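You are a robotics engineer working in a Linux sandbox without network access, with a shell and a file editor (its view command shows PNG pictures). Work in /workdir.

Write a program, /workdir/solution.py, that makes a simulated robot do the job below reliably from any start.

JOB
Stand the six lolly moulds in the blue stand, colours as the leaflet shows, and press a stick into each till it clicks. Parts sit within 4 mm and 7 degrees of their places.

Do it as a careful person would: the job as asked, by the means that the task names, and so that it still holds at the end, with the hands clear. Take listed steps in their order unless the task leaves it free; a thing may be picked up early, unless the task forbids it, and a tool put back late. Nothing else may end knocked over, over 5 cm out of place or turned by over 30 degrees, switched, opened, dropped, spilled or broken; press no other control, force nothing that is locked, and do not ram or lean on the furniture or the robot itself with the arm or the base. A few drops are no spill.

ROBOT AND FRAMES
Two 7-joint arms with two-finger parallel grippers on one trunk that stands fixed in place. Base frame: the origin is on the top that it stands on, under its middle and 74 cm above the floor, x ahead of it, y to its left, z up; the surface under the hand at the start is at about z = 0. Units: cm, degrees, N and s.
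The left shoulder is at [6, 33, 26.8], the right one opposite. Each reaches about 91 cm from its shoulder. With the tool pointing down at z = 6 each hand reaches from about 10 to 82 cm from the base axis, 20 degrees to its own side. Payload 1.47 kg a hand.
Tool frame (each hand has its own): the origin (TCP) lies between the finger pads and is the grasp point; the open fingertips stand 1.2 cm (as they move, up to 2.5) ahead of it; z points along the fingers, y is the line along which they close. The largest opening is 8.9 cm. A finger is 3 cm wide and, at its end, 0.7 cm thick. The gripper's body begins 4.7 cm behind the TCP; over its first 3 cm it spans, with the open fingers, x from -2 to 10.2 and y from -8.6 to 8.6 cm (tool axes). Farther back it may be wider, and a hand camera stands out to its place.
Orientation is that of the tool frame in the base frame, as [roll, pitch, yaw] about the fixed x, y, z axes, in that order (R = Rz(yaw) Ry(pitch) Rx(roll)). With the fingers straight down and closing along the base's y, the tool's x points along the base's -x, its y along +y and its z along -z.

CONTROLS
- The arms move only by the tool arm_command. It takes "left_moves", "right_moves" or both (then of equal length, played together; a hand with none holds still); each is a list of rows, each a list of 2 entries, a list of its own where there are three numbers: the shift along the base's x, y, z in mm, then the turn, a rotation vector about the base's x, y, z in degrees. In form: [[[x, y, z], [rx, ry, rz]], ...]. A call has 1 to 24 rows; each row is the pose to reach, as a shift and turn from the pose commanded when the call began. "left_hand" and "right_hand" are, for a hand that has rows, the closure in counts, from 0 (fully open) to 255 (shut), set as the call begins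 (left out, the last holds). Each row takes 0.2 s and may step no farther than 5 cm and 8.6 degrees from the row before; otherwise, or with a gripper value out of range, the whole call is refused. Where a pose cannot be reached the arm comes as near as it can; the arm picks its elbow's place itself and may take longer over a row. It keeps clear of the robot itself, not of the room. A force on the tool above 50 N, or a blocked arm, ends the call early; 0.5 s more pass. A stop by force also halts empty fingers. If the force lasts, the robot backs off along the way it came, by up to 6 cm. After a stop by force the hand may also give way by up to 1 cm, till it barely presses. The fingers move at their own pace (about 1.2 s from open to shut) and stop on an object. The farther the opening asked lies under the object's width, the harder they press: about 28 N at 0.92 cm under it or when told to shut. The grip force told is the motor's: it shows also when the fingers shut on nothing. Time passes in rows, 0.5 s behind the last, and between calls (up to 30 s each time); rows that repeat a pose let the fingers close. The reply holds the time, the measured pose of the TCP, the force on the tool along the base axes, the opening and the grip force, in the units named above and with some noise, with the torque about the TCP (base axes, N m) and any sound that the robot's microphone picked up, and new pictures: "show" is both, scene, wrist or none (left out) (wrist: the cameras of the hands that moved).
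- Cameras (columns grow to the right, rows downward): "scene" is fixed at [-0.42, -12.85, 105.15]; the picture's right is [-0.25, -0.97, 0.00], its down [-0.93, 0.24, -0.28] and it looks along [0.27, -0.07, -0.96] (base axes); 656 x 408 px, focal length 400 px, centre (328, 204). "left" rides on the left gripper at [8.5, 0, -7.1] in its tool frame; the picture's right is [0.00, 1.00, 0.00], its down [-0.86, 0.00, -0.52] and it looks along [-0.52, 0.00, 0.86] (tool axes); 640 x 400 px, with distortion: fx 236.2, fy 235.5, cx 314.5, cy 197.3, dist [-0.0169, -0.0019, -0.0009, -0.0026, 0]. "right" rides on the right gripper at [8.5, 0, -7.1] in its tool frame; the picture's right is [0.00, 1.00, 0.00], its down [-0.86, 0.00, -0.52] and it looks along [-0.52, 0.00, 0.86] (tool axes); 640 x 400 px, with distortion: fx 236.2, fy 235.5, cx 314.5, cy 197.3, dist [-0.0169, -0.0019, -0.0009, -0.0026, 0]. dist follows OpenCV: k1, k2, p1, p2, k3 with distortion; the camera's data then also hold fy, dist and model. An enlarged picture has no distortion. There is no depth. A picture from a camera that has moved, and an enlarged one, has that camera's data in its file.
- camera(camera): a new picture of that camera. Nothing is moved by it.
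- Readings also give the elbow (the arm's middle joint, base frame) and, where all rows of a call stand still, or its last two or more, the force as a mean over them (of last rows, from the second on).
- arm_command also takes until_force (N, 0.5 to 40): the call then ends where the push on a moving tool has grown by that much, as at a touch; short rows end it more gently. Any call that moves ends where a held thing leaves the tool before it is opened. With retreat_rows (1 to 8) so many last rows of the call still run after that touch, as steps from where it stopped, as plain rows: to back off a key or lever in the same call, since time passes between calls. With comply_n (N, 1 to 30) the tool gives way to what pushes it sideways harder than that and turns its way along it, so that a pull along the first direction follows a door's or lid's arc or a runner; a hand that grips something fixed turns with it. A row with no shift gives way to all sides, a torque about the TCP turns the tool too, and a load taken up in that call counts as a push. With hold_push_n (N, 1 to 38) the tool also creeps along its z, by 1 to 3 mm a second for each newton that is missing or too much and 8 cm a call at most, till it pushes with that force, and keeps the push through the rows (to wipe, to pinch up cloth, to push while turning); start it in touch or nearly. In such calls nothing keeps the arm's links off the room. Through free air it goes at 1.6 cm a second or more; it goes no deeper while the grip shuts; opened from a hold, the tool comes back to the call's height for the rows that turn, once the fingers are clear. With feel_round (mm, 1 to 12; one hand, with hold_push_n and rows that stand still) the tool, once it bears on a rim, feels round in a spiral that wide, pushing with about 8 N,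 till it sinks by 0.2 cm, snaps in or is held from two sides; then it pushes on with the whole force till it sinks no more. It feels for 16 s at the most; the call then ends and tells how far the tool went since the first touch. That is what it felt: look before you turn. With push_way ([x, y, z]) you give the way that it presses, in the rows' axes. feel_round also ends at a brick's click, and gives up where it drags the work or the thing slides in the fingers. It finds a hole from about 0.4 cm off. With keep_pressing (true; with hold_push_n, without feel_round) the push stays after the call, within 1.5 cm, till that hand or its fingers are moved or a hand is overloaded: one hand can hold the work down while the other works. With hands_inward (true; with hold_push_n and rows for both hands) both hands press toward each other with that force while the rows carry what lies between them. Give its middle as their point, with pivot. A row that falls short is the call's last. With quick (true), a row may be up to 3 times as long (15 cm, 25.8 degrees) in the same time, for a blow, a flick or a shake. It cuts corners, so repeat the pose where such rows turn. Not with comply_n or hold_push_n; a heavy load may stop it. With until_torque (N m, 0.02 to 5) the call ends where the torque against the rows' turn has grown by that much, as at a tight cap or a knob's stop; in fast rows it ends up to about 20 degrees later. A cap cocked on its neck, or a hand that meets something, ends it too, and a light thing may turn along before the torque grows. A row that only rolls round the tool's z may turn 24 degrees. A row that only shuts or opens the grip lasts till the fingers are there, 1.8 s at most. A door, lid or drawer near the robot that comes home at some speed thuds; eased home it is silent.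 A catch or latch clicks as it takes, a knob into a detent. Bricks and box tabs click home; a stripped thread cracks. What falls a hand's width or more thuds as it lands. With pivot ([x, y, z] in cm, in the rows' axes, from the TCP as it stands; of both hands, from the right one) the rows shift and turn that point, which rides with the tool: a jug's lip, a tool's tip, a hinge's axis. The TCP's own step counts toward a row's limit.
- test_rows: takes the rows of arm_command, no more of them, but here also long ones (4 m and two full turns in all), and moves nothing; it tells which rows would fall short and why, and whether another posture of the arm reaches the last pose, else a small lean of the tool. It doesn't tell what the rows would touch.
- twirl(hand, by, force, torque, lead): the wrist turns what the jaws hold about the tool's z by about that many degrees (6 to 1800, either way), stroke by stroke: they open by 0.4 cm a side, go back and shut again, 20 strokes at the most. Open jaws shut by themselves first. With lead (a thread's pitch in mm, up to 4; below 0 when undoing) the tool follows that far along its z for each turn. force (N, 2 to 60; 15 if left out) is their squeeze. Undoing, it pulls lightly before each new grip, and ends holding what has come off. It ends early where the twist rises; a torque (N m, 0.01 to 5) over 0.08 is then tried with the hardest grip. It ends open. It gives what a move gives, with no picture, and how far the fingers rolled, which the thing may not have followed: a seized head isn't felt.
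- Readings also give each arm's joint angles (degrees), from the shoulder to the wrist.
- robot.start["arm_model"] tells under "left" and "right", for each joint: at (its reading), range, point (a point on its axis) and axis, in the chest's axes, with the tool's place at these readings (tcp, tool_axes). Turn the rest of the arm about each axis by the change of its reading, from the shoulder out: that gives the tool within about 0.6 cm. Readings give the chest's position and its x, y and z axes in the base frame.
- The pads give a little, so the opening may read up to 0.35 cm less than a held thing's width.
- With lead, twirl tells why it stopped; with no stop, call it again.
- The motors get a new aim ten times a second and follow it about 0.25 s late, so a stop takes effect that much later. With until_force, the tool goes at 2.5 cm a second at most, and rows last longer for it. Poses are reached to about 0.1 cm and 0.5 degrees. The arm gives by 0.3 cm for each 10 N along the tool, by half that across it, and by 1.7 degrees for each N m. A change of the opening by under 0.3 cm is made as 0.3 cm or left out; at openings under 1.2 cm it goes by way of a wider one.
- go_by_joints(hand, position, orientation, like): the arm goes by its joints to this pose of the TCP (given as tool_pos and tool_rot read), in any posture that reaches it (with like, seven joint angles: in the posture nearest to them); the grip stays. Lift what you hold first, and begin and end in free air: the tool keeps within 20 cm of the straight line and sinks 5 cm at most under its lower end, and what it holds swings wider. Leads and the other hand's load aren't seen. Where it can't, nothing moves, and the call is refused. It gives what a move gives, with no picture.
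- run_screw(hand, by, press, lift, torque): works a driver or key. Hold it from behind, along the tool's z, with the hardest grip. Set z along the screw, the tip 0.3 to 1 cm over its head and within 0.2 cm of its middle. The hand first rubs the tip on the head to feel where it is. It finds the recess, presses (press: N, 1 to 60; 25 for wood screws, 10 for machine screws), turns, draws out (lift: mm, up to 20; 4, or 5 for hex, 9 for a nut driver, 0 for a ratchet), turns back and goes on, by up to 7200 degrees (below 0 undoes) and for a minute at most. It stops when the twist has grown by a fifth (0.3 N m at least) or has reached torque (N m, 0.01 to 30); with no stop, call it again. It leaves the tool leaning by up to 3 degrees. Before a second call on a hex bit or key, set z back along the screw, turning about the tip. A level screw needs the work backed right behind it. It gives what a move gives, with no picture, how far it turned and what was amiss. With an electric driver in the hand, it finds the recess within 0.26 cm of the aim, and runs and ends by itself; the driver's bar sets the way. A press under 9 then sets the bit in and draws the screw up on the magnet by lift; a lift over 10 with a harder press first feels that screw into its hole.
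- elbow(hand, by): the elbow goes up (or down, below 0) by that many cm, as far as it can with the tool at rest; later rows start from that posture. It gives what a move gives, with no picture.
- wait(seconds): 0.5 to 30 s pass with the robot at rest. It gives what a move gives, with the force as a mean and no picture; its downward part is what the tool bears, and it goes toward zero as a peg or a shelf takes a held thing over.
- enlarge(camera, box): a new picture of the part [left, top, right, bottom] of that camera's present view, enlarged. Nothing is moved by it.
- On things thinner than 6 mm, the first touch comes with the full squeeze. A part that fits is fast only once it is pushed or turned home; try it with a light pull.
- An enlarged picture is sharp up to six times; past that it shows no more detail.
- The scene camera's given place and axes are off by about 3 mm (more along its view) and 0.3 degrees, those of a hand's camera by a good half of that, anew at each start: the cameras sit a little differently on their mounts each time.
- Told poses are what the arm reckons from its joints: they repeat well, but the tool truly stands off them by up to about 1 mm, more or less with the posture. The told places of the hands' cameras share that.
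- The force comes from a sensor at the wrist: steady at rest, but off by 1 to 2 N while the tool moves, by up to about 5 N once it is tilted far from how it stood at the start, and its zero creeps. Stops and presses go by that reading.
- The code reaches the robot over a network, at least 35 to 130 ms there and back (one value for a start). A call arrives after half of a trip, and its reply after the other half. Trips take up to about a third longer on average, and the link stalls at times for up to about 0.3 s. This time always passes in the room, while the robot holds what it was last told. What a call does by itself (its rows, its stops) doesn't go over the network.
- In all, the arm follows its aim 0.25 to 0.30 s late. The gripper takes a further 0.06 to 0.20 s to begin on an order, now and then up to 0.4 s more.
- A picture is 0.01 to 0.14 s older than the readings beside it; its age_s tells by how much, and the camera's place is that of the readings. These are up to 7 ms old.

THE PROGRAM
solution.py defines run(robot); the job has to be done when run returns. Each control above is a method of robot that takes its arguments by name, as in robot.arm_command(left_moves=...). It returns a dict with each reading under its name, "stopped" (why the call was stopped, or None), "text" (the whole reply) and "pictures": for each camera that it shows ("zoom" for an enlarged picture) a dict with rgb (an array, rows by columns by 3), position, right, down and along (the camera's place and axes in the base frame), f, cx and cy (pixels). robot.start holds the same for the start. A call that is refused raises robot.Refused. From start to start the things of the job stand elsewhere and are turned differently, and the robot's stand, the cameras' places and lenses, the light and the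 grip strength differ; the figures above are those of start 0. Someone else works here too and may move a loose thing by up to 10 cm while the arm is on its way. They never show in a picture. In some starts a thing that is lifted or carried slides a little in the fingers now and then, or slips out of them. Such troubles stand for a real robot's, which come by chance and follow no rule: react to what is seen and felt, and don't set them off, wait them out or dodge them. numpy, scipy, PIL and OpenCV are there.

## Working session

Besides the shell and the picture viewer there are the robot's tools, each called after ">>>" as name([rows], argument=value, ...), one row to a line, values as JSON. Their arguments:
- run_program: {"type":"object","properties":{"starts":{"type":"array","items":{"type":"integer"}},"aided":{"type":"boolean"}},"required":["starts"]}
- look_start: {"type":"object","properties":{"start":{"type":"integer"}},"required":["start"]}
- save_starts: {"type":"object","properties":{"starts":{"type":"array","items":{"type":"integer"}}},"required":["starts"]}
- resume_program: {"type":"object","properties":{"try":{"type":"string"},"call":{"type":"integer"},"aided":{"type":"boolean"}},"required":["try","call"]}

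Start 0 reads:
clock: 0.0
left_tool_pos: [39.05, -2.95, 31.22]
left_tool_rot: [180.0, 0.0, 180.0]
left_contact_force: [0.0, 0.0, 0.0]
left_ft_torque: [0.0, 0.0, 0.0]
left_width: 8.88
left_finger_force: 0.0
left_joint angles: [43.3, 1.7, 4.2, 101.1, -0.1, 77.2, -132.5]
left_elbow: [10.2, 28.5, 55.89]
right_tool_pos: [6.84, -73.04, 27.94]
right_tool_rot: [180.0, 0.0, -180.0]
right_contact_force: [0.0, 0.0, 0.0]
right_ft_torque: [0.0, 0.0, 0.0]
right_width: 8.88
right_finger_force: 0.0
right_joint angles: [-87.0, -14.9, -1.6, 123.9, -0.5, 71.0, 91.6]
right_elbow: [5.7, -30.49, 56.51]
chest position: [-0.0, 0.02, 26.78]
chest axes: [[1.0, 0.0004, 0.0], [-0.0004, 1.0, 0.0], [0.0, 0.0, 1.0]]
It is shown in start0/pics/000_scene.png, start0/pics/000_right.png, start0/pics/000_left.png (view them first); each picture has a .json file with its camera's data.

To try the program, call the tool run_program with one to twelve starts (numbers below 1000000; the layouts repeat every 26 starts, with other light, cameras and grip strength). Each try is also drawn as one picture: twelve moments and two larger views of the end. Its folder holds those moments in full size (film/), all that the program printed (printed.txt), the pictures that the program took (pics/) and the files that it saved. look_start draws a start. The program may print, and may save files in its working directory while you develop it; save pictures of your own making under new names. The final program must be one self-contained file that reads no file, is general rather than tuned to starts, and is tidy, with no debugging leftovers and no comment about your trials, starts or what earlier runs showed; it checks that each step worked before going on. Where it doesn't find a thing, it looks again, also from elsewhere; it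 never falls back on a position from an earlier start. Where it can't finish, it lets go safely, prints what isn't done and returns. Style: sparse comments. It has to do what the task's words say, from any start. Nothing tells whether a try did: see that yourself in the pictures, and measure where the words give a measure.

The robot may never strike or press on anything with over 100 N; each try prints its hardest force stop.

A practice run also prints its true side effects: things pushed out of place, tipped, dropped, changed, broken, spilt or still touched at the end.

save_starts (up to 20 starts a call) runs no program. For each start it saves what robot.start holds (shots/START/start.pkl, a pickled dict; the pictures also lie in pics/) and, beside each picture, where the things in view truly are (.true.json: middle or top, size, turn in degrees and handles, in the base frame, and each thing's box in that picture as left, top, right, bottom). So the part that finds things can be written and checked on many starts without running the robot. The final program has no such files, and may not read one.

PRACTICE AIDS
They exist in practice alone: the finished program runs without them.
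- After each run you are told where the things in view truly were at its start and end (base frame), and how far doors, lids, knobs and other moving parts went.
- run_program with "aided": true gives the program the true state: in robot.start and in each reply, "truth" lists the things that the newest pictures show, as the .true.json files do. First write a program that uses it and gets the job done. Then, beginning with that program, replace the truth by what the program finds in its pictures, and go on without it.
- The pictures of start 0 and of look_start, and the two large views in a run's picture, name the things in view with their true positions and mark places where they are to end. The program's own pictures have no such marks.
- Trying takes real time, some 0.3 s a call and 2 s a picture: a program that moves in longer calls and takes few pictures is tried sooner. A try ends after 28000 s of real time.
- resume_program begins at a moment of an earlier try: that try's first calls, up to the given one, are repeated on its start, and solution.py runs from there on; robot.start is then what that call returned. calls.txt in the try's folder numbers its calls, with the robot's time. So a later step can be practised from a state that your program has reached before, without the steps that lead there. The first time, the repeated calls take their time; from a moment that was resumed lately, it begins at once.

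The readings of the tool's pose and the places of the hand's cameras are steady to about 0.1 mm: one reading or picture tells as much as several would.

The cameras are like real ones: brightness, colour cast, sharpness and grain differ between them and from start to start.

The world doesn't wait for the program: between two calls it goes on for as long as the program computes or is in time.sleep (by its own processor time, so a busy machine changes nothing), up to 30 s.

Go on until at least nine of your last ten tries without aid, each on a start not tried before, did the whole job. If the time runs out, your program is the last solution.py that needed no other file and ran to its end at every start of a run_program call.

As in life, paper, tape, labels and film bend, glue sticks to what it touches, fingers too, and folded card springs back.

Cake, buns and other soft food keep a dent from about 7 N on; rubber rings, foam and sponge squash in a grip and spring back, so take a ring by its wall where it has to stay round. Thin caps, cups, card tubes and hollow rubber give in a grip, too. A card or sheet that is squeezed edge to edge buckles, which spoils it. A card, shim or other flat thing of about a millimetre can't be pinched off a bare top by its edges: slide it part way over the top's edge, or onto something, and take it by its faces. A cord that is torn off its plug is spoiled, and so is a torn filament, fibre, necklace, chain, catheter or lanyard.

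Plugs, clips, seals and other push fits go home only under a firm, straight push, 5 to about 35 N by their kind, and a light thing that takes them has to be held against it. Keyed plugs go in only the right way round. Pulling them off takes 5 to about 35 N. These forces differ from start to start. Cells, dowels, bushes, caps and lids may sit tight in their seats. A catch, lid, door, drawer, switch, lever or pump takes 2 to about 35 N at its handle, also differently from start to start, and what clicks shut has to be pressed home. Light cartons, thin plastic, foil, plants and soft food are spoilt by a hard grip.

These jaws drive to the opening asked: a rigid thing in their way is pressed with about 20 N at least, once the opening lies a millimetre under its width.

```bash
cd /workdir; ls -laR . | head -50; for f in start0/pics/*.json; do echo $f; cat $f; echo; done; nproc; python3 -V
```

```text
.:
total 16
drwxr-xr-x  4 agent agent 4096 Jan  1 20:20 .
drwxr-xr-x 22 root  root  4096 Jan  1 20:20 ..
drwxr-xr-x  2 agent agent 4096 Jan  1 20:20 pics
drwxr-xr-x  3 agent agent 4096 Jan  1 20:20 start0

./pics:
total 8
drwxr-xr-x 2 agent agent 4096 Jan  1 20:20 .
drwxr-xr-x 4 agent agent 4096 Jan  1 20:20 ..

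./start0:
total 12
drwxr-xr-x 3 agent agent 4096 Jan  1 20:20 .
drwxr-xr-x 4 agent agent 4096 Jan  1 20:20 ..
drwxr-xr-x 2 agent agent 4096 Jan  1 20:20 pics

./start0/pics:
total 1140
drwxr-xr-x 2 agent agent   4096 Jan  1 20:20 .
drwxr-xr-x 3 agent agent   4096 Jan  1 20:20 ..
-rw-r--r-- 1 agent agent    270 Jan  1  1970 000_left.json
-rw-r--r-- 1 agent agent 324415 Jan  1  1970 000_left.png
-rw-r--r-- 1 agent agent    275 Jan  1  1970 000_right.json
-rw-r--r-- 1 agent agent 394039 Jan  1  1970 000_right.png
-rw-r--r-- 1 agent agent    197 Jan  1  1970 000_scene.json
-rw-r--r-- 1 agent agent 418301 Jan  1  1970 000_scene.png
start0/pics/000_left.json
{"position": [30.47, -3.03, 38.24], "right": [-0.0019, 1.0, -0.001], "down": [0.8559, 0.0022, 0.5171], "along": [0.5171, 0.0, -0.8559], "f": 236.2, "cx": 314.5, "cy": 197.3, "fy": 235.5, "dist": [-0.0169, -0.0019, -0.0009, -0.0026, 0], "model": "radial", "age_s": 0.028}
start0/pics/000_right.json
{"position": [-1.58, -73.05, 35.1], "right": [-0.0017, 1.0, -0.0012], "down": [0.8562, 0.0021, 0.5168], "along": [0.5168, -0.0001, -0.8562], "f": 236.2, "cx": 314.5, "cy": 197.3, "fy": 235.5, "dist": [-0.0169, -0.0019, -0.0009, -0.0026, 0], "model": "radial", "age_s": 0.033}
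start0/pics/000_scene.json
{"position": [-0.42, -12.85, 105.15], "right": [-0.2543, -0.9671, 0.0], "down": [-0.9293, 0.2444, -0.277], "along": [0.2679, -0.0705, -0.9609], "f": 400.3, "cx": 328.0, "cy": 204.0, "age_s": 0.087}
2
Python 3.13.15
```

View /workdir/start0/pics/000_scene.png

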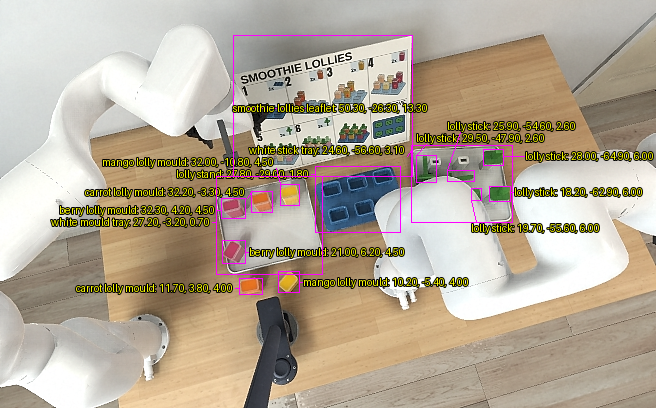

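View /workdir/start0/pics/000_right.png

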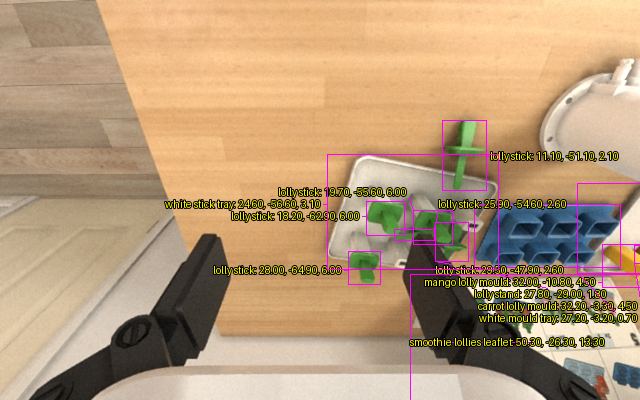

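View /workdir/start0/pics/000_left.png

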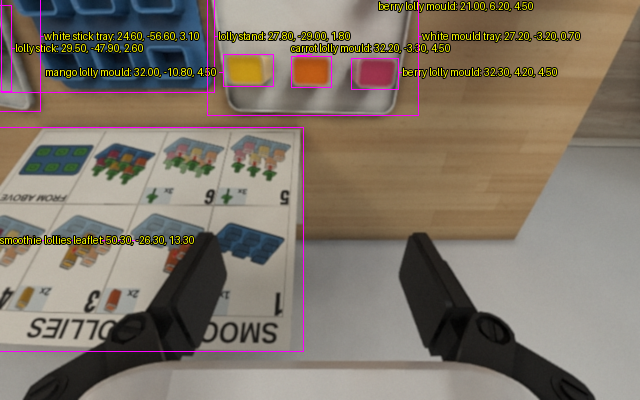

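>>> save_starts(starts=[0,1,2,3,4,5,6,7,8,9,10,11,12])

```text
shots/0: start.pkl, pics/000_scene.true.json, pics/000_right.true.json, pics/000_left.true.json
shots/1: start.pkl, pics/000_scene.true.json, pics/000_right.true.json, pics/000_left.true.json
shots/2: start.pkl, pics/000_scene.true.json, pics/000_right.true.json, pics/000_left.true.json
shots/3: start.pkl, pics/000_scene.true.json, pics/000_right.true.json, pics/000_left.true.json
shots/4: start.pkl, pics/000_scene.true.json, pics/000_right.true.json, pics/000_left.true.json
shots/5: start.pkl, pics/000_scene.true.json, pics/000_right.true.json, pics/000_left.true.json
shots/6: start.pkl, pics/000_scene.true.json, pics/000_right.true.json, pics/000_left.true.json
shots/7: start.pkl, pics/000_scene.true.json, pics/000_right.true.json, pics/000_left.true.json
shots/8: start.pkl, pics/000_scene.true.json, pics/000_right.true.json, pics/000_left.true.json
shots/9: start.pkl, pics/000_scene.true.json, pics/000_right.true.json, pics/000_left.true.json
shots/10: start.pkl, pics/000_scene.true.json, pics/000_right.true.json, pics/000_left.true.json
shots/11: start.pkl, pics/000_scene.true.json, pics/000_right.true.json, pics/000_left.true.json
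shots/12: start.pkl, pics/000_scene.true.json, pics/000_right.true.json, pics/000_left.true.json
```

>>> look_start(start=1)

```text
clock: 0.0
left_tool_pos: [39.02, -3.23, 32.26]
left_tool_rot: [-180.0, 0.0, -179.9]
left_contact_force: [0.0, 0.0, 0.0]
left_ft_torque: [0.0, 0.0, 0.0]
left_width: 8.87
left_finger_force: 0.0
left_joint angles: [43.3, 2.1, 4.4, 99.0, -0.2, 78.9, -132.2]
left_elbow: [10.29, 28.41, 55.91]
right_tool_pos: [6.9, -73.06, 33.26]
right_tool_rot: [-179.9, 0.0, -180.0]
right_contact_force: [0.0, 0.0, 0.0]
right_ft_torque: [0.0, 0.0, 0.0]
right_width: 8.87
right_finger_force: 0.0
right_joint angles: [-79.5, -15.4, -8.0, 115.6, -2.1, 79.6, 93.1]
right_elbow: [4.79, -30.39, 56.39]
chest position: [0.0, 0.01, 26.8]
chest axes: [[1.0, 0.0004, 0.0], [-0.0004, 1.0, 0.0], [0.0, 0.0, 1.0]]
pictures: runs/002_start1/pics/000_scene.png, runs/002_start1/pics/000_right.png, runs/002_start1/pics/000_left.png
```

>>> save_starts(starts=[13,14,15,16,17,18,19,20,21,22,23,24,25])

```text
shots/13: start.pkl, pics/000_scene.true.json, pics/000_right.true.json, pics/000_left.true.json
shots/14: start.pkl, pics/000_scene.true.json, pics/000_right.true.json, pics/000_left.true.json
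shots/15: start.pkl, pics/000_scene.true.json, pics/000_right.true.json, pics/000_left.true.json
shots/16: start.pkl, pics/000_scene.true.json, pics/000_right.true.json, pics/000_left.true.json
shots/17: start.pkl, pics/000_scene.true.json, pics/000_right.true.json, pics/000_left.true.json
shots/18: start.pkl, pics/000_scene.true.json, pics/000_right.true.json, pics/000_left.true.json
shots/19: start.pkl, pics/000_scene.true.json, pics/000_right.true.json, pics/000_left.true.json
shots/20: start.pkl, pics/000_scene.true.json, pics/000_right.true.json, pics/000_left.true.json
shots/21: start.pkl, pics/000_scene.true.json, pics/000_right.true.json, pics/000_left.true.json
shots/22: start.pkl, pics/000_scene.true.json, pics/000_right.true.json, pics/000_left.true.json
shots/23: start.pkl, pics/000_scene.true.json, pics/000_right.true.json, pics/000_left.true.json
shots/24: start.pkl, pics/000_scene.true.json, pics/000_right.true.json, pics/000_left.true.json
shots/25: start.pkl, pics/000_scene.true.json, pics/000_right.true.json, pics/000_left.true.json
```

```bash
cd /workdir; ls shots/0 shots/0/pics; cat shots/0/pics/000_scene.true.json; python3 -c "
import pickle
d=pickle.load(open('shots/0/start.pkl','rb'))
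for k,v in d.items():
    if k=='pictures':
        for c,p in v.items(): print(c,{a:(b if a!='rgb' else b.shape) for a,b in p.items()})
    else: print(k,repr(v))
"
```

```text
shots/0:
pics
start.pkl

shots/0/pics:
000_left.json
000_left.png
000_left.true.json
000_right.json
000_right.png
000_right.true.json
000_scene.json
000_scene.png
000_scene.true.json
{"time_s": 0.0, "things": [{"name": "lolly stand", "centre": [27.8, -29.0, 1.8], "size": [22.4, 14.0, 3.6], "yaw": -90.0, "tilt": 0, "foot_top_z": [0.0, 3.6], "box": [315, 166, 400, 232]}, {"name": "carrot lolly mould", "centre": [32.2, -3.3, 4.5], "size": [4.4, 3.1, 8.0], "yaw": -91.0, "tilt": 0, "foot_top_z": [0.5, 8.5], "box": [251, 191, 272, 212]}, {"name": "mango lolly mould", "centre": [32.0, -10.8, 4.5], "size": [4.4, 3.1, 8.0], "yaw": -91.0, "tilt": 0, "foot_top_z": [0.5, 8.5], "box": [280, 184, 299, 205]}, {"name": "berry lolly mould", "centre": [32.3, 4.2, 4.5], "size": [4.4, 3.1, 8.0], "yaw": -91.0, "tilt": 0, "foot_top_z": [0.5, 8.5], "box": [221, 198, 245, 218]}, {"name": "carrot lolly mould", "centre": [11.7, 3.8, 4.0], "size": [4.4, 3.1, 8.0], "yaw": 87.0, "tilt": 0, "foot_top_z": [0.0, 8.0], "box": [239, 278, 262, 294]}, {"name": "mango lolly mould", "centre": [10.2, -5.4, 4.0], "size": [4.4, 3.1, 8.0], "yaw": -54.0, "tilt": 0, "foot_top_z": [0.0, 8.0], "box": [278, 271, 299, 292]}, {"name": "berry lolly mould", "centre": [21.0, 6.2, 4.5], "size": [4.4, 3.1, 8.0], "yaw": -42.0, "tilt": 0, "foot_top_z": [0.5, 8.5], "box": [222, 240, 245, 263]}, {"name": "lolly stick", "centre": [29.5, -47.9, 2.6], "size": [5.0, 3.7, 10.2], "yaw": -100.0, "tilt": 109, "foot_top_z": [-0.8, 6.1], "box": [416, 155, 436, 182]}, {"name": "lolly stick", "centre": [25.9, -54.6, 2.6], "size": [5.0, 3.7, 10.2], "yaw": 168.0, "tilt":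 109, "foot_top_z": [-0.8, 6.1], "box": [447, 170, 474, 181]}, {"name": "lolly stick", "centre": [28.0, -64.9, 6.0], "size": [5.0, 3.7, 10.2], "yaw": -102.0, "tilt": 0, "foot_top_z": [0.9, 11.1], "box": [483, 149, 503, 165]}, {"name": "lolly stick", "centre": [11.1, -51.1, 2.1], "size": [5.0, 3.7, 10.2], "yaw": -93.0, "tilt": 109, "foot_top_z": [-1.3, 5.6]}, {"name": "lolly stick", "centre": [19.7, -55.6, 6.0], "size": [5.0, 3.7, 10.2], "yaw": -102.0, "tilt": 0, "foot_top_z": [0.9, 11.1], "box": [471, 188, 481, 200]}, {"name": "lolly stick", "centre": [18.2, -62.9, 6.0], "size": [5.0, 3.7, 10.2], "yaw": -102.0, "tilt": 0, "foot_top_z": [0.9, 11.1], "box": [489, 186, 510, 201]}, {"name": "white mould tray", "centre": [27.2, -3.2, 0.7], "size": [25.0, 22.0, 1.3], "yaw": -91.0, "tilt": 0, "foot_top_z": [0.0, 1.3], "box": [216, 176, 322, 274]}, {"name": "smoothie lollies leaflet", "centre": [50.3, -26.3, 13.3], "size": [42.0, 19.3, 26.5], "yaw": -90.0, "tilt": 0, "foot_top_z": [0.0, 26.5], "box": [233, 35, 412, 176]}, {"name": "white stick tray", "centre": [24.6, -56.6, 3.1], "size": [25.0, 22.0, 6.2], "yaw": -102.0, "tilt": 0, "foot_top_z": [0.0, 6.2], "box": [411, 145, 512, 222]}]}stopped None
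text 'clock: 0.0\nleft_tool_pos: [39.05, -2.95, 31.22]\nleft_tool_rot: [180.0, 0.0, 180.0]\nleft_contact_force: [0.0, 0.0, 0.0]\nleft_ft_torque: [0.0, 0.0, 0.0]\nleft_width: 8.88\nleft_finger_force: 0.0\nleft_joint angles: [43.3, 1.7, 4.2, 101.1, -0.1, 77.2, -132.5]\nleft_elbow: [10.2, 28.5, 55.89]\nright_tool_pos: [6.84, -73.04, 27.94]\nright_tool_rot: [180.0, 0.0, -180.0]\nright_contact_force: [0.0, 0.0, 0.0]\nright_ft_torque: [0.0, 0.0, 0.0]\nright_width: 8.88\nright_finger_force: 0.0\nright_joint angles: [-87.0, -14.9, -1.6, 123.9, -0.5, 71.0, 91.6]\nright_elbow: [5.7, -30.49, 56.51]\nchest position: [-0.0, 0.02, 26.78]\nchest axes: [[1.0, 0.0004, 0.0], [-0.0004, 1.0, 0.0], [0.0, 0.0, 1.0]]'
clock 0.0
left_tool_pos [39.05, -2.95, 31.22]
left_tool_rot [180.0, 0.0, 180.0]
left_contact_force [0.0, 0.0, 0.0]
left_ft_torque [0.0, 0.0, 0.0]
left_width 8.88
left_finger_force 0.0
left_joint angles [43.3, 1.7, 4.2, 101.1, -0.1, 77.2, -132.5]
left_elbow [10.2, 28.5, 55.89]
right_tool_pos [6.84, -73.04, 27.94]
right_tool_rot [180.0, 0.0, -180.0]
right_contact_force [0.0, 0.0, 0.0]
right_ft_torque [0.0, 0.0, 0.0]
right_width 8.88
right_finger_force 0.0
right_joint angles [-87.0, -14.9, -1.6, 123.9, -0.5, 71.0, 91.6]
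right_elbow [5.7, -30.49, 56.51]
chest position [-0.0, 0.02, 26.78]
chest axes [[1.0, 0.0004, 0.0], [-0.0004, 1.0, 0.0], [0.0, 0.0, 1.0]]
scene {'position': array([ -0.42, -12.85, 105.15]), 'right': array([-0.2543, -0.9671,  0.    ]), 'down': array([-0.9293,  0.2444, -0.277 ]), 'along': array([ 0.2679, -0.0705, -0.9609]), 'f': 400.3, 'cx': 328.0, 'cy': 204.0, 'age_s': 0.087, 'rgb': (408, 656, 3)}
right {'position': array([ -1.58, -73.05,  35.1 ]), 'right': array([-0.0017,  1.    , -0.0012]), 'down': array([0.8562, 0.0021, 0.5168]), 'along': array([ 5.168e-01, -1.000e-04, -8.562e-01]), 'f': 236.2, 'cx': 314.5, 'cy': 197.3, 'fy': 235.5, 'dist': array([-0.0169, -0.0019, -0.0009, -0.0026,  0.    ]), 'model': 'radial', 'age_s': 0.033, 'rgb': (400, 640, 3)}
left {'position': array([30.47, -3.03, 38.24]), 'right': array([-0.0019,  1.    , -0.001 ]), 'down': array([0.8559, 0.0022, 0.5171]), 'along': array([ 0.5171,  0.    , -0.8559]), 'f': 236.2, 'cx': 314.5, 'cy': 197.3, 'fy': 235.5, 'dist': array([-0.0169, -0.0019, -0.0009, -0.0026,  0.    ]), 'model': 'radial', 'age_s': 0.028, 'rgb': (400, 640, 3)}
arm_model {'left': {'at': [43.3, 1.71, 4.2, 101.07, -0.13, 77.2, -132.46], 'range': [[-175.0, 175.0], [-116.0, 118.0], [-175.0, 175.0], [-3.0, 181.0], [-175.0, 175.0], [-95.0, 178.0], [-175.0, 175.0]], 'point': [[6.0, 33.0, 0.0], [6.0, 33.0, 0.0], [6.64, 32.4, 29.29], [10.18, 28.53, 29.13], [33.91, 2.64, 29.11], [33.91, 2.64, 29.11], [39.04, -2.97, 19.42]], 'axis': [[0.0, 0.0, -1.0], [0.6858, 0.7278, 0.0], [-0.0218, 0.0205, -0.9996], [0.7372, 0.6756, -0.0022], [-0.6585, 0.7193, 0.2212], [0.7376, 0.6753, 0.0], [-0.0003, 0.0002, 1.0]], 'slides': [False, False, False, False, False, False, False], 'tcp': [39.05, -2.97, 4.44], 'tool_axes': [[-1.0, -0.0003, -0.0003], [-0.0003, 1.0, -0.0002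], [0.0003, -0.0002, -1.0]]}, 'right': {'at': [-86.99, -14.9, -1.64, 123.93, -0.46, 70.96, 91.56], 'range': [[-175.0, 175.0], [-116.0, 118.0], [-175.0, 175.0], [-3.0, 181.0], [-175.0, 175.0], [-95.0, 178.0], [-175.0, 175.0]], 'point': [[6.0, -33.0, 0.0], [6.0, -33.0, 0.0], [5.6, -25.48, 28.32], [5.72, -30.55, 29.67], [6.61, -65.44, 25.82], [6.61, -65.44, 25.82], [6.82, -73.04, 16.13]], 'axis': [[0.0, 0.0, 1.0], [0.9986, 0.0524, 0.0], [-0.0135, 0.2568, 0.9664], [0.9997, 0.0248, 0.0074], [0.0258, -0.945, -0.3261], [0.9996, 0.0274, -0.0003], [-0.0003, -0.0001, -1.0]], 'slides': [False, False, False, False, False, False, False], 'tcp': [6.82, -73.04, 1.15], 'tool_axes': [[-1.0, -0.0002, 0.0003], [-0.0002, 1.0, -0.0001], [-0.0003, -0.0001, -1.0]]}}
```

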